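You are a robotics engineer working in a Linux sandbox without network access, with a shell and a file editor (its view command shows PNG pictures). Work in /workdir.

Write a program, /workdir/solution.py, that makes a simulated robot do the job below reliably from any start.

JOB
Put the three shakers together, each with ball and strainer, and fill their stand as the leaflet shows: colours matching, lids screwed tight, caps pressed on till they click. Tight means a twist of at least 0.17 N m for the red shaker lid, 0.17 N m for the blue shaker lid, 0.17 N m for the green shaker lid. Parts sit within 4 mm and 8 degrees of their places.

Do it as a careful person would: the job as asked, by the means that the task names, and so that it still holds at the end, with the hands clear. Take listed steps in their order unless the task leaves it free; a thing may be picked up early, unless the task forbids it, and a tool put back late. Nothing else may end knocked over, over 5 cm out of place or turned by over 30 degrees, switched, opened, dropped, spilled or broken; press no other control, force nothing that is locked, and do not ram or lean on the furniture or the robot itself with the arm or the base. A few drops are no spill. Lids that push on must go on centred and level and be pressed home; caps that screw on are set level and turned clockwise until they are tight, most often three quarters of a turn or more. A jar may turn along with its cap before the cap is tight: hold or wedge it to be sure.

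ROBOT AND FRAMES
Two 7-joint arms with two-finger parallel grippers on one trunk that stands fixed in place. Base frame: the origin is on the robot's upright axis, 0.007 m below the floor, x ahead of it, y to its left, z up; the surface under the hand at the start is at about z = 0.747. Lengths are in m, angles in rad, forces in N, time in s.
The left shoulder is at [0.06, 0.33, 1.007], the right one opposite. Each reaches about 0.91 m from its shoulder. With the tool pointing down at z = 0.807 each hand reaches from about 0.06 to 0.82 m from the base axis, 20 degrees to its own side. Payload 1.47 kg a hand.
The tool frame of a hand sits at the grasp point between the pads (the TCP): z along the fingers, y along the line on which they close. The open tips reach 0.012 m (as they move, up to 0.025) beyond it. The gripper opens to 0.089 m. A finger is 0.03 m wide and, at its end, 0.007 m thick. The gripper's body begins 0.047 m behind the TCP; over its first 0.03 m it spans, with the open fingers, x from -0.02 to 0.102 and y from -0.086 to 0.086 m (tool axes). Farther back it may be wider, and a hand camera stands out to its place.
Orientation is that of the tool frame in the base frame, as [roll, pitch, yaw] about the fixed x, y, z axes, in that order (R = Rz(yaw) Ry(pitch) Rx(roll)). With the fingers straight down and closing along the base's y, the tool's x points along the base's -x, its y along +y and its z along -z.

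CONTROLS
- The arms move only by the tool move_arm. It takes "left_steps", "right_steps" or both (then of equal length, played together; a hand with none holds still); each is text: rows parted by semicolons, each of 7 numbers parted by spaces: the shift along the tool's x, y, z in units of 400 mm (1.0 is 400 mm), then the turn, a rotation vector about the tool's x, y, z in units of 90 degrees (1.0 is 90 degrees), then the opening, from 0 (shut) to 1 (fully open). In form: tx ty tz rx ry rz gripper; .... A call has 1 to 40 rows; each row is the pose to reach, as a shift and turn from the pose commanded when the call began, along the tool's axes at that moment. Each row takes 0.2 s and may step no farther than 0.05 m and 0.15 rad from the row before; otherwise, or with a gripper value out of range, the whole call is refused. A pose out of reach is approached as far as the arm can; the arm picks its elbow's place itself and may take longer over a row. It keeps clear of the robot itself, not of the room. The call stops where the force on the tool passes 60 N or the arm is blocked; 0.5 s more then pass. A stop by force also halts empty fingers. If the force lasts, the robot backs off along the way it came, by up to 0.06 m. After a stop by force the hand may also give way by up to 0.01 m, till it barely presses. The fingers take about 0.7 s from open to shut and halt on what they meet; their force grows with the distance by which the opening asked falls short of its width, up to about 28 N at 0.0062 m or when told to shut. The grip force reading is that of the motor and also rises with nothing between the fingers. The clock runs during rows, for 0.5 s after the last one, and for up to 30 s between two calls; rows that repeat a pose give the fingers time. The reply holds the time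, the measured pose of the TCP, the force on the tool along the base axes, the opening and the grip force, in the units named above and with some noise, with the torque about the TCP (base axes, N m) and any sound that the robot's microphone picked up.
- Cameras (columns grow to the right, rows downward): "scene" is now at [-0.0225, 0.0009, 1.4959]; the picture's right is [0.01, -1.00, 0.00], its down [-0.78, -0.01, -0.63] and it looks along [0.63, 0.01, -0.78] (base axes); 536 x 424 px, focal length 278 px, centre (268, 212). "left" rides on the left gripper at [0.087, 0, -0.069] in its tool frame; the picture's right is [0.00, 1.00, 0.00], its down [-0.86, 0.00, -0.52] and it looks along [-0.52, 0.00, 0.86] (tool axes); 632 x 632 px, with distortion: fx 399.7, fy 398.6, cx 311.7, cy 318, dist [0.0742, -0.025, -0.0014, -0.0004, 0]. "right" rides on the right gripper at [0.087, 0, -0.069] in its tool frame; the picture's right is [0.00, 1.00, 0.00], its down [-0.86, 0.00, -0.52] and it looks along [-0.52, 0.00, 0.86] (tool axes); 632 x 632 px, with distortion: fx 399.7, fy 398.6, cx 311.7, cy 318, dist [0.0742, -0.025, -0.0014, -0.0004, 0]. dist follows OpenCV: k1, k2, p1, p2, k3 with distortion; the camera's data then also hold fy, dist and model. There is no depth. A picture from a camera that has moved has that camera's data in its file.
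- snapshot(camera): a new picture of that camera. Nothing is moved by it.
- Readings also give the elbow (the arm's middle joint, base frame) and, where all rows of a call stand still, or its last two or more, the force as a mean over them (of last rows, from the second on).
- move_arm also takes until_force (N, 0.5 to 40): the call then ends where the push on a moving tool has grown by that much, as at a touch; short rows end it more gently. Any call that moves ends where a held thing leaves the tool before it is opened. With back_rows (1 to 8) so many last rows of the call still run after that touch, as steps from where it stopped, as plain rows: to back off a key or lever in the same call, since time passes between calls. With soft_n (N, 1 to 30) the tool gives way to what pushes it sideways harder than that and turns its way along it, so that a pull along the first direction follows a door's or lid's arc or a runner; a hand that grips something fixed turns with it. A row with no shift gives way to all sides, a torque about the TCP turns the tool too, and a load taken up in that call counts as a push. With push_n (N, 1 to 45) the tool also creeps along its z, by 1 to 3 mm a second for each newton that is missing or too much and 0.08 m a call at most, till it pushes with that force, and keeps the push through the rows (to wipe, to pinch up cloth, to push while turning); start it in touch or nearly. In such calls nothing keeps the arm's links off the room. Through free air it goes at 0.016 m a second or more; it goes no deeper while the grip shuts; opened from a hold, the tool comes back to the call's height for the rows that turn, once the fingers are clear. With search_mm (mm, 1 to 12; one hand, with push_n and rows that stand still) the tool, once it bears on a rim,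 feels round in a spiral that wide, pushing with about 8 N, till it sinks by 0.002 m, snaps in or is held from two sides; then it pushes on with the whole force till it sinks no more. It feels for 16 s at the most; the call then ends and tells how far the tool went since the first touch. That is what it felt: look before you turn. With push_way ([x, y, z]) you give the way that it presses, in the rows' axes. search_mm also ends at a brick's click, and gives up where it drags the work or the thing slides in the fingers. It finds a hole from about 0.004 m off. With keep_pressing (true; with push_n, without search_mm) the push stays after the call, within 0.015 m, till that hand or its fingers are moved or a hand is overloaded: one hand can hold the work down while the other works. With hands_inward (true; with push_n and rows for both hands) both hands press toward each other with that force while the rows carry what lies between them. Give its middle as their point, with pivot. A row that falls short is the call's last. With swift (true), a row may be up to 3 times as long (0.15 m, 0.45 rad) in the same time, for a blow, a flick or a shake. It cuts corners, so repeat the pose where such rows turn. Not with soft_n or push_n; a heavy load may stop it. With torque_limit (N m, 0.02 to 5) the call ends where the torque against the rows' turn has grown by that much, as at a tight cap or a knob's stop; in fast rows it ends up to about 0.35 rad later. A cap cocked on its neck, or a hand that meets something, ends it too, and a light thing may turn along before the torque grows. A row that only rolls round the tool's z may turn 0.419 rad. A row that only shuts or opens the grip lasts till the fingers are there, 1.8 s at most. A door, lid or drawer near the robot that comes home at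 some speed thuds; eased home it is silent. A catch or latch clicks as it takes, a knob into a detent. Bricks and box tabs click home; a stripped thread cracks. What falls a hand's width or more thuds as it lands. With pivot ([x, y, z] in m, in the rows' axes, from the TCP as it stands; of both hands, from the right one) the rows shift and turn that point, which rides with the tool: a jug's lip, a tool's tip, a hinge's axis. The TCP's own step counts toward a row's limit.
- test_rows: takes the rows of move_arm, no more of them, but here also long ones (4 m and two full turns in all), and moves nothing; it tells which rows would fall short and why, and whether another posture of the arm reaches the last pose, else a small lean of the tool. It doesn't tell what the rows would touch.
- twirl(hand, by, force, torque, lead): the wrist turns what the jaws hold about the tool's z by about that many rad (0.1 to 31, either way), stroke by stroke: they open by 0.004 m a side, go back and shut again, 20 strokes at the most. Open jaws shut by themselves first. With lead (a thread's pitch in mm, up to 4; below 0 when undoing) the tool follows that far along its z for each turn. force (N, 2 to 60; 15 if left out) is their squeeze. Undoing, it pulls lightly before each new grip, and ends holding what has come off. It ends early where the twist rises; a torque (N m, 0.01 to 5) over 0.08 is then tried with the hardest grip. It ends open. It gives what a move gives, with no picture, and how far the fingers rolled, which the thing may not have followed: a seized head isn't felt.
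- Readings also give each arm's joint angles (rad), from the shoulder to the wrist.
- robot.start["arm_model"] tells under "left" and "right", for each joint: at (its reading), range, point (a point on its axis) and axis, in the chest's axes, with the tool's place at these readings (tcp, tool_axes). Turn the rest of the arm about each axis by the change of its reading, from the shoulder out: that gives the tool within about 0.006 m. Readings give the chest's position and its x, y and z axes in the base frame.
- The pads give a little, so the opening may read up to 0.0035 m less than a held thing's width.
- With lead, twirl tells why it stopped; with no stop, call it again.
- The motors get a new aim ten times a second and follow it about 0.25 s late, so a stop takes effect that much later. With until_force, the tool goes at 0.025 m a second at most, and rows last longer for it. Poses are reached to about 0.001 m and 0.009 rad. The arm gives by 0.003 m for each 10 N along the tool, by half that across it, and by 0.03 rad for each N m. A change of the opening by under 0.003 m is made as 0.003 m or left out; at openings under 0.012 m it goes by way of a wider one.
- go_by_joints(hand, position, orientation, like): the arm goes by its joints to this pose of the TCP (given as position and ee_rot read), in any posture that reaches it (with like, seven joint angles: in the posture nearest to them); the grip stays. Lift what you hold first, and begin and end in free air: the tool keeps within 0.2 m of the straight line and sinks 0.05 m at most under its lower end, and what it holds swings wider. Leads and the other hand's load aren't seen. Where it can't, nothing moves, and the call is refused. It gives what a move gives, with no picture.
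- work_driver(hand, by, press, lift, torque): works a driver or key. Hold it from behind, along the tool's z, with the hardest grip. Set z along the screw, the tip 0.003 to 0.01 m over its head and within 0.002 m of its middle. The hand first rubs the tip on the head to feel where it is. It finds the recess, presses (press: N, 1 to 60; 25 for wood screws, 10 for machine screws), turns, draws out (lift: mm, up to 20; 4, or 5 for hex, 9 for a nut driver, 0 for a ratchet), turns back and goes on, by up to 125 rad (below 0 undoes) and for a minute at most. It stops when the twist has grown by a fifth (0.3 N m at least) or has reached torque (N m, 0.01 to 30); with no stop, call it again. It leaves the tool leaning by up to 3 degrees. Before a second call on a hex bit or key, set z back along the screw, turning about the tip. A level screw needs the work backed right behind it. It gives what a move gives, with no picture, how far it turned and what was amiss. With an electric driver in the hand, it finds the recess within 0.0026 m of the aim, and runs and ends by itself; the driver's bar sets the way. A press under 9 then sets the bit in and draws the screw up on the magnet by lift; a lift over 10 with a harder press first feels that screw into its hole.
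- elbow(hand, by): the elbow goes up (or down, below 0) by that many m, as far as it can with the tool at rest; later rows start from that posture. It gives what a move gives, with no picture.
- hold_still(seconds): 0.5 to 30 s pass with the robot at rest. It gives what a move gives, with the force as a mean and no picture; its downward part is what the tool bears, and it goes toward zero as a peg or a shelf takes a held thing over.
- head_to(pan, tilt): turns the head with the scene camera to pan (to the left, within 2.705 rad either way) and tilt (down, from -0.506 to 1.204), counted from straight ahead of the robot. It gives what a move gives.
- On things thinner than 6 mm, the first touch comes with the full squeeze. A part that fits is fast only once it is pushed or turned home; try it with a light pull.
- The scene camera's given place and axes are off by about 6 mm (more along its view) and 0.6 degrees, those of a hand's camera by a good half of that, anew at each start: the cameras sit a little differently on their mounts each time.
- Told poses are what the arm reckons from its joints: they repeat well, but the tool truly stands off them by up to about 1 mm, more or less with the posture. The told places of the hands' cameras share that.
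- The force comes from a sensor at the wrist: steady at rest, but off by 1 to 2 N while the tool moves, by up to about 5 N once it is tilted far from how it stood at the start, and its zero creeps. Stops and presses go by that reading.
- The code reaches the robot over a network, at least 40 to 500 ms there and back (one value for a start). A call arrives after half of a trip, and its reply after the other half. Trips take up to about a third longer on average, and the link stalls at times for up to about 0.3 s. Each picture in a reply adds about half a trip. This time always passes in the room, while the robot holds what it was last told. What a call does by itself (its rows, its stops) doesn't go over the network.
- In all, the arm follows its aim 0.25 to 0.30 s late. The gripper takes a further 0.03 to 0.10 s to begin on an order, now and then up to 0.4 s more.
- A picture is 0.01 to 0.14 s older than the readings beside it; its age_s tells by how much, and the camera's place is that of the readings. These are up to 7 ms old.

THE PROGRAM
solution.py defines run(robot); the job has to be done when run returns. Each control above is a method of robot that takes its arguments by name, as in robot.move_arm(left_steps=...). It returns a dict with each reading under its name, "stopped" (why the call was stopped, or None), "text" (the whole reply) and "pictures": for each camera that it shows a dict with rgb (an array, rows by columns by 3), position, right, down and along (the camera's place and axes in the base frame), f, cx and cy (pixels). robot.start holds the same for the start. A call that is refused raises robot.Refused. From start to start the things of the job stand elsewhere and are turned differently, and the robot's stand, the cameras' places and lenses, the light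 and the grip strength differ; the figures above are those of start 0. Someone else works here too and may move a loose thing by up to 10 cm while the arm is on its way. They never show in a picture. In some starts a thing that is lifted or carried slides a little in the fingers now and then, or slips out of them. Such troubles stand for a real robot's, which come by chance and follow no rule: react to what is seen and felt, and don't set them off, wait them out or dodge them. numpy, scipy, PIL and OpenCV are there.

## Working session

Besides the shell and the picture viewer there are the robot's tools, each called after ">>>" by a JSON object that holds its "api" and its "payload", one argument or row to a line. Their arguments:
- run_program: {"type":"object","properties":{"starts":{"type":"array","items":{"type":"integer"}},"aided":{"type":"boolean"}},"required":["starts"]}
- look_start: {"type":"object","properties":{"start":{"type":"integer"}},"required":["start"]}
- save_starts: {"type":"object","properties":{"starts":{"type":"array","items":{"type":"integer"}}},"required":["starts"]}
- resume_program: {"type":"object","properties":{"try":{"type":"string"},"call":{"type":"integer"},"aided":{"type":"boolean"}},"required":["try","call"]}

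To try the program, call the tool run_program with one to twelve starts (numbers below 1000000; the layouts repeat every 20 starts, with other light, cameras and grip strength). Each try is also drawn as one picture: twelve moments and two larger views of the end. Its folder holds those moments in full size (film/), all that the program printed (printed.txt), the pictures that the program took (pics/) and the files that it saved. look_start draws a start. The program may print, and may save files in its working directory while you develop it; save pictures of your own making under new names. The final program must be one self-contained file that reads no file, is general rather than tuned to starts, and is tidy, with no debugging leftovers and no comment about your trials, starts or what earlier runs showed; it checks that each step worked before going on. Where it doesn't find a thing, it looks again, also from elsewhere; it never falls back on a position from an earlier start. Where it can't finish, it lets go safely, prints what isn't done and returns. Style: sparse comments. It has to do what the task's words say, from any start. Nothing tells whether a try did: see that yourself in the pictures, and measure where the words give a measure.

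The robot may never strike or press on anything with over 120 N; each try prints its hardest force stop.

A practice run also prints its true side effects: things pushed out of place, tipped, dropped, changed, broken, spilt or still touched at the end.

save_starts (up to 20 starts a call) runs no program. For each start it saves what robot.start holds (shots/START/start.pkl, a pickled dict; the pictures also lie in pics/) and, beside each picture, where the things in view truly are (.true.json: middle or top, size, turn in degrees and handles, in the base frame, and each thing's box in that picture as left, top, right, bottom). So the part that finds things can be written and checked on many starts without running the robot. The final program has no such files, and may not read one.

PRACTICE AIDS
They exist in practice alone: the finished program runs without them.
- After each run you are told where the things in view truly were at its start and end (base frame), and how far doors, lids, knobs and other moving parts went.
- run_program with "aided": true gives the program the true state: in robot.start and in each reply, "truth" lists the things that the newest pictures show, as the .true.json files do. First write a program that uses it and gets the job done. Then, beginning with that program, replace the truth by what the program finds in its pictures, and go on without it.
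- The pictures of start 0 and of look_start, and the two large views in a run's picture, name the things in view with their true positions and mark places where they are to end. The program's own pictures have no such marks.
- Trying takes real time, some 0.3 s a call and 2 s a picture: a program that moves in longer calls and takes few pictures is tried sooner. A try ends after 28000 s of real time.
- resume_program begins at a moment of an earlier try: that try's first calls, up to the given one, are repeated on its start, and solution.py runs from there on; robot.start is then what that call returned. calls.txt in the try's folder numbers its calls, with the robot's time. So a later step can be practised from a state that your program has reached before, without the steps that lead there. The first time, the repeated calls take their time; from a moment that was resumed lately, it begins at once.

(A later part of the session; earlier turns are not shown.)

```bash
cd /workdir; cat src/e_job.py
```

```text
@dataclass
class Choice:
    hand: Hand
    tilt: float
    yaw_from: float
    yaw_to: float


@dataclass
class Hold:
    """A grip on a cup from the side, and the things that have to make room for screwing its lid on."""
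    hand: Hand
    pose: Pose
    blocking: list


class Mover:
    """Looks at things and carries them about."""

    def __init__(self, robot):
        self.link = Link(robot)
        self.hands = [Hand(self.link, name) for name in SIDES]
        self.table = Table()
        self.tried = []

    def other(self, hand):
        return self.hands[hand is self.hands[0]]

    def wake(self):
        for hand in self.hands:
            raised = hand.pose.shifted(UP * (hand.home.place[2] - hand.pose.place[2]))
            hand.go(raised, raised, replace(hand.home, yaw=raised.yaw / 2), hand.home)
            hand.unwind()

    def park(self, hand):
        if hand.pose is not hand.home:
            if hand.follow(hand.route(hand.home, self.table.besides(hand.load))) or not self.link.reply["stopped"]:
                hand.unwind()
            if gap(hand.pose.place, hand.home.place) > 0.2:
                raise Trouble(f"the {hand.name} arm doesn't get out of the way")

    def travel(self, hand, pose):
        if self.other(hand).opening:
            self.park(self.other(hand))
        for _ in range(2):
            if hand.follow(hand.route(pose, self.table.besides(hand.load))):
                return
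            if self.link.reply["stopped"]:
                break
            if hand.twisted:
                self.park(hand)
        raise Trouble(f"the {hand.name} arm fell short")

    def rise(self, hand, height=HOVER):
        hand.follow([hand.within_reach(hand.pose.shifted(UP * height))], step=0.015)

    def survey(self, *doubtful):
        views = []
        for shift in ((0, 0, 0), (0.06, 0.07, -0.02), (-0.06, -0.09, -0.02)):
            for hand in self.hands:
                self.park(hand)
                hand.opening = OPEN
                for x, y, z, yaw, tilt in SURVEY:
                    eye = (np.array([x, y, z]) + shift) * (1, hand.side, 1)
                    with suppress(Trouble):
                        self.travel(hand, hand.within_reach(eye_pose(eye, yaw * hand.side, tilt)))
                    views.append(hand.look())
                self.park(hand)
            try:
                if self.table.area is not None:
                    return self.table.take_stock(views, doubtful)
                return self.table.discover(views, View(self.link.picture("scene"), Camera()))
            except Trouble as trouble:
                print(f"{trouble}; looking again")
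        raise Trouble("not every part could be found")

    def sight(self, view, thing):
        """Notes where the thing is now and tells how far off it was."""
        before = thing.foot
        if not self.table.confirm([view], thing):
            raise Trouble(f"the {thing} is not where it was")
        return gap(before, thing.foot)

    def choose(self, thing, base, obstacles=None, wary=True):
        """The best hand and grip to take the thing to its seat on the base, if there is any."""
        obstacles = [other for other in obstacles or self.table.things if other is not thing]
        unknown = self.table.unknown(thing) if wary else []
        around_thing = [other for other in obstacles + unknown if other.kind in BOXES or gap(other.foot, thing.foot) > 0.012]
        around_seat = [other for other in obstacles if other.kind in BOXES or other is not base]
        least, best = 10.0 + AWKWARD * thing.fallen, None
        for tilt, hand in product([t for t in TILTS if t <= (1.0 if thing.fallen else MOST_TILT[thing.kind])], self.hands):
            cost = 0.5 * self.tried.count((hand, tilt))
            if thing.fallen:
                cost_to, yaw_to = 2 - 3 * abs(tilt - MID_TILT) + 0.5 * (tilt > MID_TILT), None
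            else:
                cost += 1.5 * abs(tilt) + 0.3 * (tilt < 0)
                cost_to, yaw_to = hand.best_yaw(seated(thing, base), tilt, LET_GO, around_seat, least - cost)
            cost_from, yaw_from = hand.best_yaw(thing, tilt, GAPE, around_thing, least - cost - cost_to)
            if cost + cost_to + cost_from < least:
                least, best = cost + cost_to + cost_from, Choice(hand, tilt, yaw_from, yaw_to)
        return self.choose(thing, base, obstacles, False) if unknown and not best else best

    def can_sink(self, hand, drop):
        """Whether the arm, as it is posed now, can sink by the drop without touching anything."""
        links, margin = hand.links - UP * drop, 0.016 - 0.001 * len(self.tried)
        room = min(links[:, 2].min() - self.table.floor, *(thing.distance(links).min() - margin for thing in self.table.things))
        if room < 0.065: dev_say(hand, f"   ! arm room {room:.3f} {hand.reading('joint angles')}")  #DEV
        return room > LINK_RADIUS + 0.004

    def grasp(self, hand, thing, yaw, tilt, grip=None):
        width = (grip or thing.grip)[0]
        hover = 3 * HOVER if grip is SIDE_GRIP or self.table.unknown(thing) else HOVER
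        if hand.twisted or grip is SIDE_GRIP:
            self.park(hand)
        hand.opening = width + GAPE
        self.travel(hand, grip_pose(thing, yaw, tilt, grip).shifted(UP * hover))
        if grip is SIDE_GRIP:
            hand.raise_elbow(self.table.floor + 0.4)
        self.sight(hand.look(), thing)
        for drop in np.arange(hover, 0.001, -HOVER):
            if not self.can_sink(hand, drop):
                raise Moved(f"the {hand.name} arm has no room")
            if hand.lower(grip_pose(thing, yaw, tilt, grip).shifted(UP * (drop - HOVER))) > 0.004:
                raise Trouble(f"something is in the way at the {thing}")
        from_above = thing.foot
        if self.sight(hand.look(), thing) > (0.008 if thing.kind == "ball" else 0.002):
            hand.go(grip_pose(thing, yaw, tilt, grip))
        else:
            thing.foot = from_above
        if abs(hand.jaws(0) - width) > 0.004:
            raise Trouble(f"the fingers missed the {thing}")
        place, axes = hand.tool
        thing.foot = thing.foot + axes[:, 1] * ((place - thing.middle) @ axes[:, 1])
        if thing.kind != "ball":
            self.table.confirm([hand.look()], thing)

    def check_load(self, hand, view, least):
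        """Notes where the load sits now, if it has slid in the fingers by more than the least."""
        thing = hand.load
        if thing.kind not in ("ball", "strainer"):
            place, axes = hand.tool
            swings = np.outer((0, -0.06, 0.06, -0.12, 0.12) if thing.kind == "cup" else 0, axes[:, 1])
            guesses = [thing.moved(np.append(np.cross(swing, thing.middle - place) - UP * slide, swing))
                       for swing, slide in product(swings, (0, 0.008, 0.016, 0.024))]
            fits = [fit([view], guess, SLIDING, 0.006, frame=axes) for guess in guesses]
            seen, share = max(fits, key=lambda result: result[1] + 0.18 * (result is fits[0]))
            dev_held(hand, thing, seen, share)  #DEV
            if share > SURE and max(np.linalg.norm(seen.at(z) - thing.at(z)) for z in (0, thing.height)) > least:
                thing.put(seen)
                hand.take(thing)

    def set_down(self, hand, base, yaw):
        """Lines the load up over its seat and lowers it until it sits, trying other ways if it catches on a rim."""
        thing = hand.load
        entry = 0.0 if base.kind == thing.kind else base.at(base.height)[2] - seated(thing, base).foot[2]
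        beyond = 0.0 if thing.kind == "ball" and entry else 0.006

        def over_seat(height, ahead=0.0, aside=0.0, dip=0.0):
            return hand.carrying(seated(thing, base).foot + turn(UP * yaw) @ (ahead, aside, height), yaw, dip)

        for attempt, (ahead, aside) in enumerate(NUDGES if entry else NUDGES[:2]):
            self.travel(hand, over_seat(entry + 0.02, -0.05 * (base.kind != "stand" and entry > 0)))
            view = hand.look()
            self.check_load(hand, view, 0.0045 if thing.height > 0.1 and not attempt else 0.0022)
            if entry:
                self.sight(view, base)
            hand.go(*(over_seat(entry + height, ahead, aside) for height in (0.02, 0.02, 0.009)), step=0.015)
            if entry and (thing.kind == "lid" or (attempt and thing.radius > 0.02)):
                pull = 1 if thing.kind == "lid" else -1
                path = [over_seat(entry + height, ahead + pull * shift, aside, dip) for height, shift, dip in np.repeat(HOOK, 2, axis=0)]
                hand.follow(path, step=0.002, swing=0.04, until_force=3)
            above = hand.lower(over_seat(-beyond, ahead, aside), 0.002) - beyond
            dev_say(hand, f"   set above {above * 1000:.1f}")  #DEV
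            if above < (0.5 * entry or 0.009):
                return
            hand.go(over_seat(entry + 0.02, ahead, aside))
        raise Trouble(f"the {thing} doesn't go into its place")

    def let_go(self, hand):
        narrow, hand.load = hand.reading("width") < 0.02, None
        hand.jaws(hand.reading("width") + (0.007 if narrow else LET_GO))
        self.rise(hand)

    def check_seat(self, hand, thing, base):
        seat = seated(thing, base)
        thing.put(seat)
        if thing.kind == "ball" and base.kind == "cup":
            self.travel(hand, hand.within_reach(eye_pose(base.at(0.3), hand.pose.yaw, max(hand.pose.tilt, 0.45))))
            wire = wire_in(hand.look(), base)
            dev_say(hand, f"   wire {wire:.2f}")  #DEV
            if wire < 0.08:
                raise Trouble(f"the ball is not in the {base}")
        elif base.kind != "shaker":
            if not self.table.confirm([hand.look()], thing, FREE if thing.colour in COLOURS and thing.kind != "cap" else STANDING):
                raise Trouble(f"the {thing} is not in its place")
            if thing.lean > 0.12 or gap(thing.foot, seat.foot) > 0.009 or thing.foot[2] - seat.foot[2] > 0.006:
                raise Moved(f"the {thing} sits askew")
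            thing.foot, thing.axes = np.array([*thing.middle[:2], seat.foot[2]]), seat.axes

    def transfer(self, thing, base):
        """Takes the thing to its seat on the base, by way of a free place if no single grip will do."""
        self.arrange(thing, lambda place: self.choose(place, base, self.table.besides(thing)))
        choice = self.choose(thing, base)
        if choice is None:
            raise Moved(f"the {thing} is hard to get at")
        hand = choice.hand
        dev_say(hand, f"{thing} {thing.foot.round(3)[:2]} -> {base} {seated(thing, base).foot.round(3)[:2]} {hand.name} t{choice.tilt} y{choice.yaw_from:.1f} {choice.yaw_to:.1f}")  #DEV
        self.tried.append((hand, choice.tilt))
        self.grasp(hand, thing, choice.yaw_from, choice.tilt)
        hand.take(thing)
        self.rise(hand, 3 * HOVER if self.table.unknown(thing) else HOVER)
        try:
            self.set_down(hand, base, choice.yaw_to)
        except Trouble as trouble:
            if hand.load or base.kind == thing.kind or gap(thing.foot, seated(thing, base).foot) > 0.015:
                raise
            print(f"{trouble} right over its place")
            hand.jaws(thing.grip[0])
        self.let_go(hand)
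        self.check_seat(hand, thing, base)
        thing.fast = thing.kind == "cap" and "snap" in hand.heard
        self.tried.clear()

    def arrange(self, thing, suits):
        """Moves the thing to a free place that suits, unless its own does."""
        if not suits(thing):
            self.unblock(thing)
            for place in self.table.free_places(thing):
                if suits(place) and self.choose(thing, place):
                    return self.transfer(thing, place)
            raise Trouble(f"there is no room to handle the {thing}")

    def unblock(self, thing):
        """Moves away the neighbours that keep the hands from the thing."""
        if self.choose(thing, thing):
            return
        near = [other for other in self.table.besides(thing) if self.table.is_loose(other) and gap(other.foot, thing.middle) < 0.3]
        movable = [other for other in near if not other.fallen and self.choose(other, other)]
        choice = self.choose(thing, thing, self.table.besides(*movable))
        if choice is None:
            self.slide_stand(self.freeing_shift(thing, self.table.besides(*movable)))
            raise Trouble(f"the {thing} was too close to the stand")
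        room = partial(choice.hand.clearance, grip_pose(thing, choice.yaw_from, choice.tilt), thing.grip[0] + GAPE)
        for other in movable:
            if room([other]) < 0.01:
                self.arrange(other, lambda at: room([at]) > 0.03)
        raise Moved(f"the {thing} was hemmed in")

    def can_fill(self, stand):
        shakers = [seated(Thing("shaker", colour, None), stand) for colour in COLOURS]
        fixed = [self.table.things[0], stand] + shakers
        loads = [seated(Thing("tub", "white", None), stand)] + shakers
        loads += [seated(Thing(kind, "white", None), shaker) for kind in ("strainer", "cap") for shaker in shakers]
        return all(self.choose(thing, thing, [other for other in fixed if gap(other.foot, thing.foot) > 0.012]) for thing in loads)

    def freeing_shift(self, thing, obstacles):
        """The shortest slide of the stand that lets a hand get at the thing."""
        table = self.table
        moving = [table.stand] + table.riders
        staying = [other for other in obstacles if other not in moving]
        for length, way in product((0.025, 0.04, 0.06, 0.09, 0.13, 0.18), circle(1, 0, n=17)[1:] @ table.stand.axes.T):
            by = length * way
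            if table.bears(table.stand.shifted(by)) and not any(table.in_lane(other, by, 0.006) for other in staying):
                nearly = [other.shifted(by - 0.006 * way) for other in moving]
                if self.choose(thing, thing, nearly + staying) and self.can_fill(table.stand.shifted(by)):
                    return by
        raise Trouble(f"the {thing} can't be gripped where it is")

    def stand_grip(self, by):
        """The best hand, wall beside an empty hole and pose to slide the stand."""
        stand, grips = self.table.stand, []
        for (*place, across), tilt, hand in product(WALLS, TILTS[:6], self.hands):
            wall = replace(stand, foot=stand.world(np.array([*place, 0.012 * abs(tilt)])))
            bearing = hand.bearing(wall.foot)
            for off in wrap(np.arctan2(stand.axes[1, 0], stand.axes[0, 0]) + across - bearing + np.array([0, np.pi])):
                pose = grip_pose(wall, bearing + off, tilt)
                slack = min(hand.slack(pose.shifted(UP * HOVER + shift)) for shift in (0, by))
                room = min(hand.clearance(pose, WALL_GAPE, self.table.besides(stand)),
                           hand.clearance(pose.shifted(by), WALL_GAPE, self.table.besides(stand, *self.table.riders)))
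                if abs(off) < 1.9 and slack > 0.01 and room > 0.008:
                    grips.append((abs(tilt) + 0.3 * abs(off) + 3 * wall.foot[0], hand, stand.local(wall.foot), pose))
< truncated lines 284-298 >
            pose = grip_pose(replace(stand, foot=stand.world(wall)), pose.yaw, pose.tilt)
            gripped = hand.lower(pose) < 0.004 and abs(hand.jaws(0) - GRIPS["stand"][0]) < 0.007
            arrived = gripped and hand.follow([pose.shifted(by)], step=0.005, until_force=20)
            dev_say(hand, f"pull {by} {gripped} {arrived} w{hand.reading('width')}", True)  #DEV
            stand.foot = stand.foot + (hand.pose.place - pose.place) * (1, 1, 0)
            hand.jaws(0.04)
            self.rise(hand)
            self.sight(hand.look(), stand)
        if not arrived:
            raise Trouble("the stand didn't come along")

    def put_aside(self, hand):
        """Puts the load on a free place: on its foot if the hand can tilt nearly far enough, else on its side."""
        thing, upright = hand.load, hand.carrying(UP, 0).tilt
        places, others = self.table.free_places(thing), self.table.besides(thing)
        self.rise(hand, 2 * HOVER)
        for budget, span in product((0.4, 10.0), (0.7, 0.5, 0.25)):
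            span += 4 * thing.grip[1]
            lean = np.clip(upright, MID_TILT - span, MID_TILT + span) - upright
            if (0.7 if thing.height < 0.05 else 0.15) < abs(lean) < np.pi / 2 and thing.kind != "strainer":
                lean = np.sign(lean) * np.pi / 2
            below = replace(thing, foot=np.zeros(3), axes=turn((0, lean, 0))).bottom
            for place in places:
                yaw = hand.best_yaw(place, upright + lean, GAPE, others, budget)[1]
                if yaw is None:
                    continue
                pose = hand.carrying(place.foot - UP * (below + 0.006), yaw, lean)
                if hand.slack(pose) > 0 and hand.clearance(pose, thing.grip[0] + LET_GO, others, hand.in_hand) > 0.005:
                    self.travel(hand, hand.within_reach(Pose(place.at(0.22), yaw, min(hand.pose.tilt, pose.tilt))))
                    self.travel(hand, pose.shifted(UP * HOVER))
                    if self.can_sink(hand, HOVER):
                        hand.lower(pose, 0.002)
                        dev_say(hand, f"   aside {place.foot[:2]} y{yaw:.1f} t{pose.tilt:.2f} lean {lean:.2f} above {(hand.tool[0] - pose.place)[2] * 1000 - 6:.1f}")  #DEV
                        return self.let_go(hand)
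        raise Trouble(f"there is no room to put the {thing} down")

    def stand_up(self, thing):
        """Turns a fallen thing towards upright, as far as one grip allows."""
        self.unblock(thing)
        choice = self.choose(thing, thing)
        hand = choice.hand
        dev_say(hand, f"stand up {thing} {thing.middle.round(3)} lean {thing.lean:.2f} {hand.name} t{choice.tilt} y{choice.yaw_from:.1f}")  #DEV
        self.tried.append((hand, choice.tilt))
        self.grasp(hand, thing, choice.yaw_from, choice.tilt)
        hand.take(thing)
        self.put_aside(hand)
        self.tried.clear()
        laid = thing.axes[:, 2]
        self.survey(thing)
        # From afar a lying cap looks alike at both ends.
        if thing.kind == "cap" and thing.axes[:2, 2] @ laid[:2] < -0.5:
            thing.put(thing.moved(HALF_TURN))

    def free_hands(self):
        """Puts down what the hands hold and takes them out of the way."""
        for hand in sorted(self.hands, key=lambda hand: hand.pose.tilt):
            if hand.load:
                with suppress(Trouble):
                    self.put_aside(hand)
            if hand.load:
                hand.lower(hand.pose.shifted(UP * (self.table.floor - hand.load.bottom)))
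            if not hand.opening:
                self.let_go(hand)
            if hand.pose is not hand.home:
                self.rise(hand, max(0, self.table.floor + 0.24 - hand.pose.place[2]))
            self.park(hand)


class Job(Mover):
    """The leaflet's steps."""

    def place_stand(self):
        """Draws the stand nearer if a hole is out of reach, and takes out what its cups would bar."""
        table, stand = self.table, self.table.stand
        way = unit(np.array([-stand.foot[0], 0.1 - stand.foot[1], 0]))
        for pull in np.arange(0, 0.26, 0.02):
            if self.can_fill(stand.shifted(way * pull)):
                break
        else:
            raise Trouble("the stand is out of reach")
        if pull:
            self.slide_stand(way * (pull + 0.02))
        cups = [seated(Thing("shaker", colour, None), stand) for colour in COLOURS]
        for thing in [thing for thing in table.things if table.is_loose(thing) and thing.kind != "cup"]:
            later = cups + [other for other in table.besides(thing) if other.kind != "cup"]
            self.arrange(thing, lambda at: self.choose(at, at, later))
        table.ready = True

    def hold_at(self, place, others):
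        """The best way to hold a cup at this place while the other hand turns its lid, if there is any."""
        holds, top = [], grip_pose(replace(place, kind="shaker"), 0, 0).shifted(UP * HOVER)
        close = [thing for thing in others if thing.distance(place.at(0.15)) < 0.085 or thing.distance(place.at(0.01)) < 0.045]
        for hand, yaw in product(self.hands, (1.57, 1.35, 1.8, 1.2, 2.0)):
            pose = grip_pose(place, -hand.side * yaw, np.pi / 2, SIDE_GRIP)
            flange = pose.place - 0.247 * pose.ahead
            bent = flange[0] > 0.3 and yaw + hand.side * hand.bearing(flange) > 1.2
            if bent and self.other(hand).slack(top) > 0.012 and hand.slack(pose) > 0.02:
                blocking = [thing for thing in others if thing in close or hand.clearance(pose, OPEN, [thing]) < 0.012]
                if all(map(self.table.is_loose, blocking)):
                    holds.append(Hold(hand, pose, blocking))
        return min(holds, key=lambda hold: len(hold.blocking) + 2 * self.tried.count((hold.hand, hold.pose.yaw)), default=None)

    def make_room(self, place, hold):
        for thing in hold.blocking:
            self.arrange(thing, lambda at: hold.hand.clearance(hold.pose, OPEN, [at]) > 0.03 and gap(at.foot, place.foot) > 0.12)

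    def take_out(self, cup):
        """Puts the cup on a cleared place where one hand can hold it and the other turn its lid."""
        options = []
        for place in self.table.free_places(cup, 0.0):
            nearby = [replace(place, foot=place.foot + (x, y, 0)) for x, y in ((0, 0), (0.004, 0.004), (0.004, -0.004), (-0.005, 0))]
            holds = list(takewhile(bool, (self.hold_at(near, self.table.besides(cup)) for near in nearby)))
            if len(holds) == len(nearby):
                options.append((max(len(hold.blocking) for hold in holds), place, holds[0]))
                if not options[-1][0]:
                    break
        if not options:
            raise Trouble("there is no room to screw a lid on")
        _, place, hold = min(options, key=lambda option: option[0])
        self.make_room(place, hold)
        self.transfer(cup, place)

    def add(self, kind, colour):
        vessel = self.table.vessel(colour)
        if kind == "lid" and not self.hold_at(vessel, self.table.besides(vessel)):
            self.take_out(vessel)
        parts = sorted(self.table.get(kind, colour), key=lambda part: (gap(part.foot, vessel.foot) > 0.02, -part.foot[1]))
        part = next((part for part in parts if self.choose(part, vessel)), None) or next(
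            (part for part in parts if self.choose(part, part)), parts[0])
        self.transfer(part, vessel)
        self.table.pack(vessel, part)

    def tighten(self, colour):
        """One hand holds the cup from the side while the other turns the lid."""
        shaker = self.table.vessel(colour)
        hold = self.hold_at(shaker, self.table.besides(shaker))
        if not hold:
            return self.take_out(shaker)
        self.make_room(shaker, hold)
        holder, hand = hold.hand, self.other(hold.hand)
        self.tried.append((holder, hold.pose.yaw))
        self.grasp(holder, shaker, hold.pose.yaw, np.pi / 2, SIDE_GRIP)
        dev_say(holder, f"holding {holder.name} yaw {hold.pose.yaw} q {holder.reading('joint angles')} elbow {holder.reading('elbow')}")  #DEV
        lid = seated(shaker.contents[-1], shaker)
        over = grip_pose(shaker, hand.bearing(shaker.foot), 0, SCREW_GRIP).shifted(UP * 0.04)
        hand.opening = SCREW_GRIP[0] + 0.016
        self.travel(hand, over)
        if not self.table.confirm([hand.look()], lid, others=()):
            raise Trouble(f"the {lid} is not on its cup")
        grip = grip_pose(replace(shaker, foot=np.array([*lid.foot[:2], self.table.floor])), over.yaw + 1.0, 0, SCREW_GRIP)
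        hand.go(grip.shifted(UP * 0.04))
        if hand.lower(grip) > 0.004:
            raise Trouble(f"something is in the way at the {lid}")
        tight = hand.screw(16, TIGHT)
        self.rise(hand)
        self.travel(hand, over)
        home = self.table.confirm([hand.look()], lid, others=()) and lid.foot[2] - self.table.floor < DRUMS["shaker"][1][1] + 0.0035
        dev_say(hand, f"   lid at {(lid.foot[2] - self.table.floor) * 1000:.1f}")  #DEV
        shaker.foot = np.array([*lid.foot[:2], self.table.floor])
        self.park(hand)
        holder.jaws(OPEN)
        self.rise(holder, 0.13)
        if not (tight and home):
            raise Moved(f"the {lid} is not tight yet")
        shaker.kind, shaker.contents[-1].fast = "shaker", True
        self.tried.clear()

    def press_cap(self, colour):
        """Presses on the cap with the shut finger tips until it clicks."""
        shaker = self.table.vessel(colour)
        cap = shaker.contents[-1]
        choice = self.choose(seated(cap, shaker), shaker)
        if choice is None:
            raise Trouble(f"the {cap} is out of reach")
        hand, pose = choice.hand, Pose(UP, choice.yaw_from, 1.3 * choice.tilt)
        tip = pose.axes @ (-0.015 * np.sign(pose.tilt), 0, tip_length(0))
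        hand.opening, hand.heard = OPEN, ""
        self.travel(hand, hand.within_reach(replace(pose, place=shaker.at(shaker.height + HOVER) - tip)))
        self.sight(hand.look(), shaker)
        pose.place = shaker.at(shaker.height) - tip
        hand.jaws(0.001)
        hand.go(pose.shifted(UP * 0.012), step=0.015)
        above = hand.lower(pose.shifted(-UP * 0.006), 0.002) - 0.006
        dev_say(hand, f"   cap top {above * 1000:.1f} t{pose.tilt}")  #DEV
        for force, deeper in ((15, 0), (30, 0), (45, 0), (40, 0.012)):
            if above < 0.007 and not cap.fast:
                hand.play([hand.pose] * 8, push_n=force, push_way=(-UP @ pose.axes).tolist())
                if deeper:
                    hand.play([hand.pose.shifted(-UP * deeper)] * 4)
                dev_say(hand, f"   press {force} {(hand.tool[0][2] - pose.place[2]) * 1000:.1f}", True)  #DEV
                cap.fast = "snap" in hand.heard
        self.rise(hand)
        if not cap.fast and above < -0.002:
            self.table.unpack(shaker)
            raise Trouble(f"the {cap} is not on its spout")
        if not cap.fast:
            raise Moved(f"the {cap} didn't click")

    def check_inside(self, vessel):
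        """After a fall, a lid has to be tightened again, and what was in an open cup has to be seen there."""
        if vessel.kind == "shaker":
            vessel.contents[-1].fast = False
        elif vessel.kind == "cup" and vessel.contents:
            hand = self.hands[int(vessel.foot[1] < 0)]
            hand.opening = OPEN
            self.travel(hand, hand.within_reach(Pose(vessel.at(0.22), hand.bearing(vessel.foot), 0.4)))
            part = self.table.unpack(vessel)
            self.check_seat(hand, part, vessel)
            self.table.pack(vessel, part)
        vessel.shaken = False

    def steps(self):
        """Each step as (name, whether it is done, how to do it)."""
        table = self.table
        vessels, tub = [table.vessel(colour) for colour in COLOURS], table.get("tub")[0]

        def adding(kind, vessel):
            return f"{vessel.colour} shaker's {kind}", len(vessel.contents) > FILLING.index(kind), partial(self.add, kind, vessel.colour)

        def is_fast(kind, vessel):
            return any(part.fast for part in vessel.contents if part.kind == kind)

        fallen = [thing for thing in table.things if table.is_loose(thing) and thing.fallen]
        for thing in sorted(fallen, key=lambda thing: not self.choose(thing, thing)):
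            yield f"{thing} upright", False, partial(self.stand_up, thing)
        for vessel in vessels:
            yield f"{vessel} checked after its fall", not vessel.shaken, partial(self.check_inside, vessel)
        yield "stand within reach", table.ready, self.place_stand
        for cup in sorted(vessels, key=lambda cup: -cup.foot[0]):
            yield f"{cup.colour} cup in the stand", table.in_its_hole(cup) or len(cup.contents) > 1, partial(self.transfer, cup, table.stand)
        for kind, cup in product(("ball", "strainer"), vessels):
            yield adding(kind, cup)
        for shaker in vessels:
            yield adding("lid", shaker)
            yield f"{shaker.colour} lid tight", is_fast("lid", shaker), partial(self.tighten, shaker.colour)
            yield f"{shaker.colour} shaker in the stand", table.in_its_hole(shaker), partial(self.transfer, shaker, table.stand)
        for shaker in vessels:
            yield adding("cap", shaker)
            yield f"{shaker.colour} cap clicked", is_fast("cap", shaker), partial(self.press_cap, shaker.colour)
        yield "tub in the stand", table.in_its_hole(tub), partial(self.transfer, tub, table.stand)

    def left_to_do(self):
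        return {name: action for name, done, action in self.steps() if not done}

    def work(self):
        """Does the first open step until none is left. After trouble, and at the end, it looks over the whole table."""
        attempts, looked = Counter(), True
        while (todo := self.left_to_do()) or not looked:
            name, action = next(iter(todo.items()), ("last look", self.survey))
            attempts[name] += 1
            if attempts[name] > 12:
                raise Trouble(f"the step '{name}' keeps failing")
            try:
                action()
                looked = not todo
            except Trouble as trouble:
                print(f"{name}: {trouble}")
                if not todo:
                    raise
                if not isinstance(trouble, Moved) or any(hand.load for hand in self.hands):
                    self.free_hands()
                    self.survey()


def run(robot):
    job = Job(robot)
    dev_start(job)  #DEV
    try:
        job.wake()
        job.survey()
        job.work()
        print("All three shakers and the tub are in the stand.")
    except Trouble as trouble:
        with suppress(Trouble):
            job.free_hands()
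        undone = "the whole job" if job.table.area is None else ", ".join(job.left_to_do()) or "the last check"
        print(f"Stopped because {trouble}. Not done: {undone}.")
```

```bash
cd /workdir; sed -n 282,300p src/e_job.py; cat src/d_table.py
```

```text
                if abs(off) < 1.9 and slack > 0.01 and room > 0.008:
                    grips.append((abs(tilt) + 0.3 * abs(off) + 3 * wall.foot[0], hand, stand.local(wall.foot), pose))
        if not grips:
            raise Trouble("the stand can't be gripped")
        return min(grips, key=lambda grip: grip[0])[1:]

    def slide_stand(self, by):
        """Clears the stand's way, pinches one of its walls and slides it along."""
        table, stand = self.table, self.table.stand
        for thing in filter(table.is_loose, table.things):
            if table.in_lane(thing, by, 0.006):
                self.arrange(thing, lambda at: not table.in_lane(at, by, 0.03))
        hand, wall, pose = self.stand_grip(by)
        with table.riding():
            hand.opening = WALL_GAPE
            self.travel(hand, pose.shifted(UP * HOVER))
            self.sight(hand.look(), stand)
            pose = grip_pose(replace(stand, foot=stand.world(wall)), pose.yaw, pose.tilt)
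            gripped = hand.lower(pose) < 0.004 and abs(hand.jaws(0) - GRIPS["stand"][0]) < 0.007


def seated(thing, base):
    """The thing as it would sit in the stand, on a cup, or at the place of a stand-in of its own kind."""
    if base.kind == "stand":
        foot = base.world(np.array([HOLES[thing.colour][0], 0, HOLE_FLOOR]))
    else:
        foot = base.at(0 if base.kind == thing.kind else SEATS[thing.kind])
    return Thing(thing.kind, thing.colour, foot)


class Table:
    """The things on the table, each where it was last seen."""

    def __init__(self):
        self.floor = 0.745
        self.things, self.lookalikes = [], []
        self.area = None
        self.ready = False

    def get(self, kind, colour=None):
        return [thing for thing in self.things if thing.kind == kind and thing.colour in (colour, "white", "wire", "wood")]

    def vessel(self, colour):
        return next(thing for thing in self.things if thing.colour == colour and thing.height > 0.1)

    def pack(self, vessel, part):
        self.things.remove(part)
        vessel.contents += (part,)
        vessel.kind = STAGES[len(vessel.contents)]

    def unpack(self, vessel):
        self.things.append(seated(vessel.contents[-1], vessel))
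        vessel.contents = vessel.contents[:-1]
        vessel.kind = "shaker" if vessel.kind == "capped shaker" else "cup"
        return self.things[-1]

    def besides(self, *some):
        return [thing for thing in self.things if thing not in some]

    @property
    def stand(self):
        return self.get("stand")[0]

    @property
    def riders(self):
        return list(filter(self.in_stand, self.things[2:]))

    @contextmanager
    def riding(self):
        """Whatever is in the stand goes along to where the stand is noted meanwhile."""
        places = {thing: self.stand.local(thing.foot) for thing in self.riders}
        try:
            yield
        finally:
            for thing, place in places.items():
                thing.foot = self.stand.world(place)

    def in_lane(self, thing, by, room):
        """Whether the stand would close in on the thing, to less than the room, if it slid by this much."""
        gaps = [self.stand.distance(thing.skin() - share * by).min() for share in np.linspace(0, 1, 6)]
        return min(gaps) < min(room, gaps[0] - 0.0005)

    def bears(self, thing):
        """Whether the table is known to reach under all of the thing."""
        top = cv2.convexHull(np.vstack([self.area[:, 0], self.things[0].skin()[:, :2]]).astype(np.float32))
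        return all(cv2.pointPolygonTest(top, (x, y), True) > -0.04 for x, y, _ in thing.skin())

    def in_stand(self, thing):
        return self.stand.distance(thing.at(0.01)) < 0

    def in_its_hole(self, thing):
        return np.linalg.norm(thing.foot - seated(thing, self.stand).foot) < 0.008 and thing.lean < 0.1

    def is_loose(self, thing):
        return thing.kind in DRUMS and not self.in_stand(thing)

    def unknown(self, thing):
        """A block that stands for what may lie beyond a part that has strayed far to a side."""
        if abs(thing.foot[1]) < 0.3 or cv2.pointPolygonTest(self.area, tuple(thing.foot[:2]), True) > -0.11:
            return []
        return [Thing("stand", "wood", thing.foot + (0, np.sign(thing.foot[1]) * (thing.radius + 0.058), 0.05))]

    def free_places(self, thing, least=0.02):
        """The thing as it would stand at the free places among the parts, roomy and handy ones first."""
        feet = corners(np.arange(0.3, 0.85, 0.02), np.arange(-0.6, 0.6, 0.02), [self.floor])
        feet = feet[[cv2.pointPolygonTest(self.area, (x, y), False) > 0 for x, y, _ in feet]]
        room = np.min([other.distance(feet + UP * 0.002) for other in self.besides(thing)], axis=0) - thing.radius
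        cost = np.linalg.norm(feet[:, :2] - (0.5, 0.0), axis=1) + 6 * np.maximum(0, 0.06 - room)
        return [Thing(thing.kind, thing.colour, feet[i]) for i in np.argsort(cost) if room[i] > least]

    def discover(self, views, overview):
        """Finds all things for the first time, and with them the table's height and the cameras' errors."""
        balance_colours(views, self.floor)
        self.things = [spot_leaflet(overview, self.floor), spot_stand(views, self.floor)]
        if None in self.things:
            raise Trouble("the stand or the leaflet is not to be seen")
        kit = [(kind, colour) for kind in ("cup", "lid", "cap") for colour in COLOURS] + [("tub", "white")] + [("strainer", "white")] * 3
        self.search(views, [Thing(*part, None) for part in kit], roughly=True)
        if calibrate(views, self.things) > 0.8:
            raise Trouble("the views don't agree")
        self.floor = self.stand.foot[2]
        self.things[0] = fit(views + [overview], self.things[0], TURNING, 0.015, self.things[1:])[0]
        self.take_stock(views)
        self.search(views, [Thing("ball", "wire", None) for _ in COLOURS], roughly=True)
        hits = [hit for view in views for hit in spot(view, "ball", self.floor)]
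        self.lookalikes = [thing for score, thing in agree(views, hits, self.things) if score > 0.2]
        feet = np.vstack([thing.foot for thing in self.things[1:]] + [self.stand.skin()])
        self.area = cv2.convexHull(feet[:, :2].astype(np.float32))

    def confirm(self, views, thing, spread=STANDING, others=None, least=SURE):
        """Looks for a thing at its last place and, if it is there, notes the place anew."""
        spread = TURNING if thing.kind == "stand" or thing.fallen else spread
        others = self.besides(thing) if others is None else others
        seen, share = fit(views, thing, spread, 0.004, others)
        if share < 0.75:
            seen, share = max((seen, share), fit(views, thing, spread, 0.012, others), key=lambda result: result[1])
        dev_seen(views, thing, seen, share)  #DEV
        if share > least:
            thing.put(seen)
        return share > least

    def take_stock(self, views, doubtful=()):
        stand = self.stand
        if not self.confirm(views, stand):
            with self.riding():
                stand.put(spot_stand(views, self.floor) or stand)
                if not self.confirm(views, stand):
                    raise Trouble("the stand is not to be seen")
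        loose = list(filter(self.is_loose, self.things))
        doubtful = [thing for thing in loose if thing in doubtful or thing.bottom > self.floor + 0.004]
        missing = [thing for thing in self.things[2:] if thing in doubtful
                   or not self.confirm(views, thing, least=0.6 if thing in loose and thing.kind in RESTS else SURE)]
        self.search(views, missing)
        for thing in missing:
            thing.shaken = bool(thing.contents)
            if thing.kind == "cup":
                self.find_spilt(views, thing)

    def find_spilt(self, views, cup):
        while cup.contents:
            part = self.unpack(cup)
            try:
                self.search(views, [part])
            except Trouble:
                return self.pack(cup, part)

    def search(self, views, missing, roughly=False):
        """Finds things wherever and however they lie; a rough search only finds those that stand on the table."""
        known = self.besides(*missing)

        @cache
        def hits(kind, level):
            return [hit for view in views for hit in spot(view, kind, level, roughly)]

        for thing in missing:
            family = "cup" if thing.kind in ("lid", "cap") else thing.kind
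            on_stand = [] if roughly else [hit for hit in hits(family, self.floor + self.stand.height) if self.stand.distance(hit[1].foot) < 0.002]
            rated = agree(views, [hit for hit in hits(family, self.floor) + on_stand if str(hit[1]) == str(thing)], known + self.lookalikes)
            rated = [(score, seen) for score, seen in rated if score > 0.27 and (roughly or gap(seen.foot, thing.foot) < 0.65)][:2]
            if thing.kind in RESTS and not roughly:
                upright = [seen for _, seen in rated] + [seated(thing, self.stand)] * (thing.height > 0.08)
                poses = [replace(thing, foot=seen.foot, axes=seen.axes) for seen in upright]
                rated = [weigh(views, pose, TUMBLING, known) for pose in (*poses, *spot_fallen(views, thing, self.floor, known))]
            score, seen = max((hit for hit in rated if hit[1].bottom > self.floor - 0.005), key=lambda hit: hit[0], default=(0, None))
            dev_found(thing, rated, roughly)  #DEV
            if score > 0:
                level = seen.bottom if seen.bottom > self.floor + 0.005 else self.floor
                thing.put(seen if seen.fallen else Thing(thing.kind, thing.colour, np.array([*seen.middle[:2], level])))
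                known.append(thing)
        self.things += [thing for thing in known if thing not in self.things]
        for thing in missing:
            if thing not in known:
                raise Trouble(f"the {thing} is not to be seen")
```

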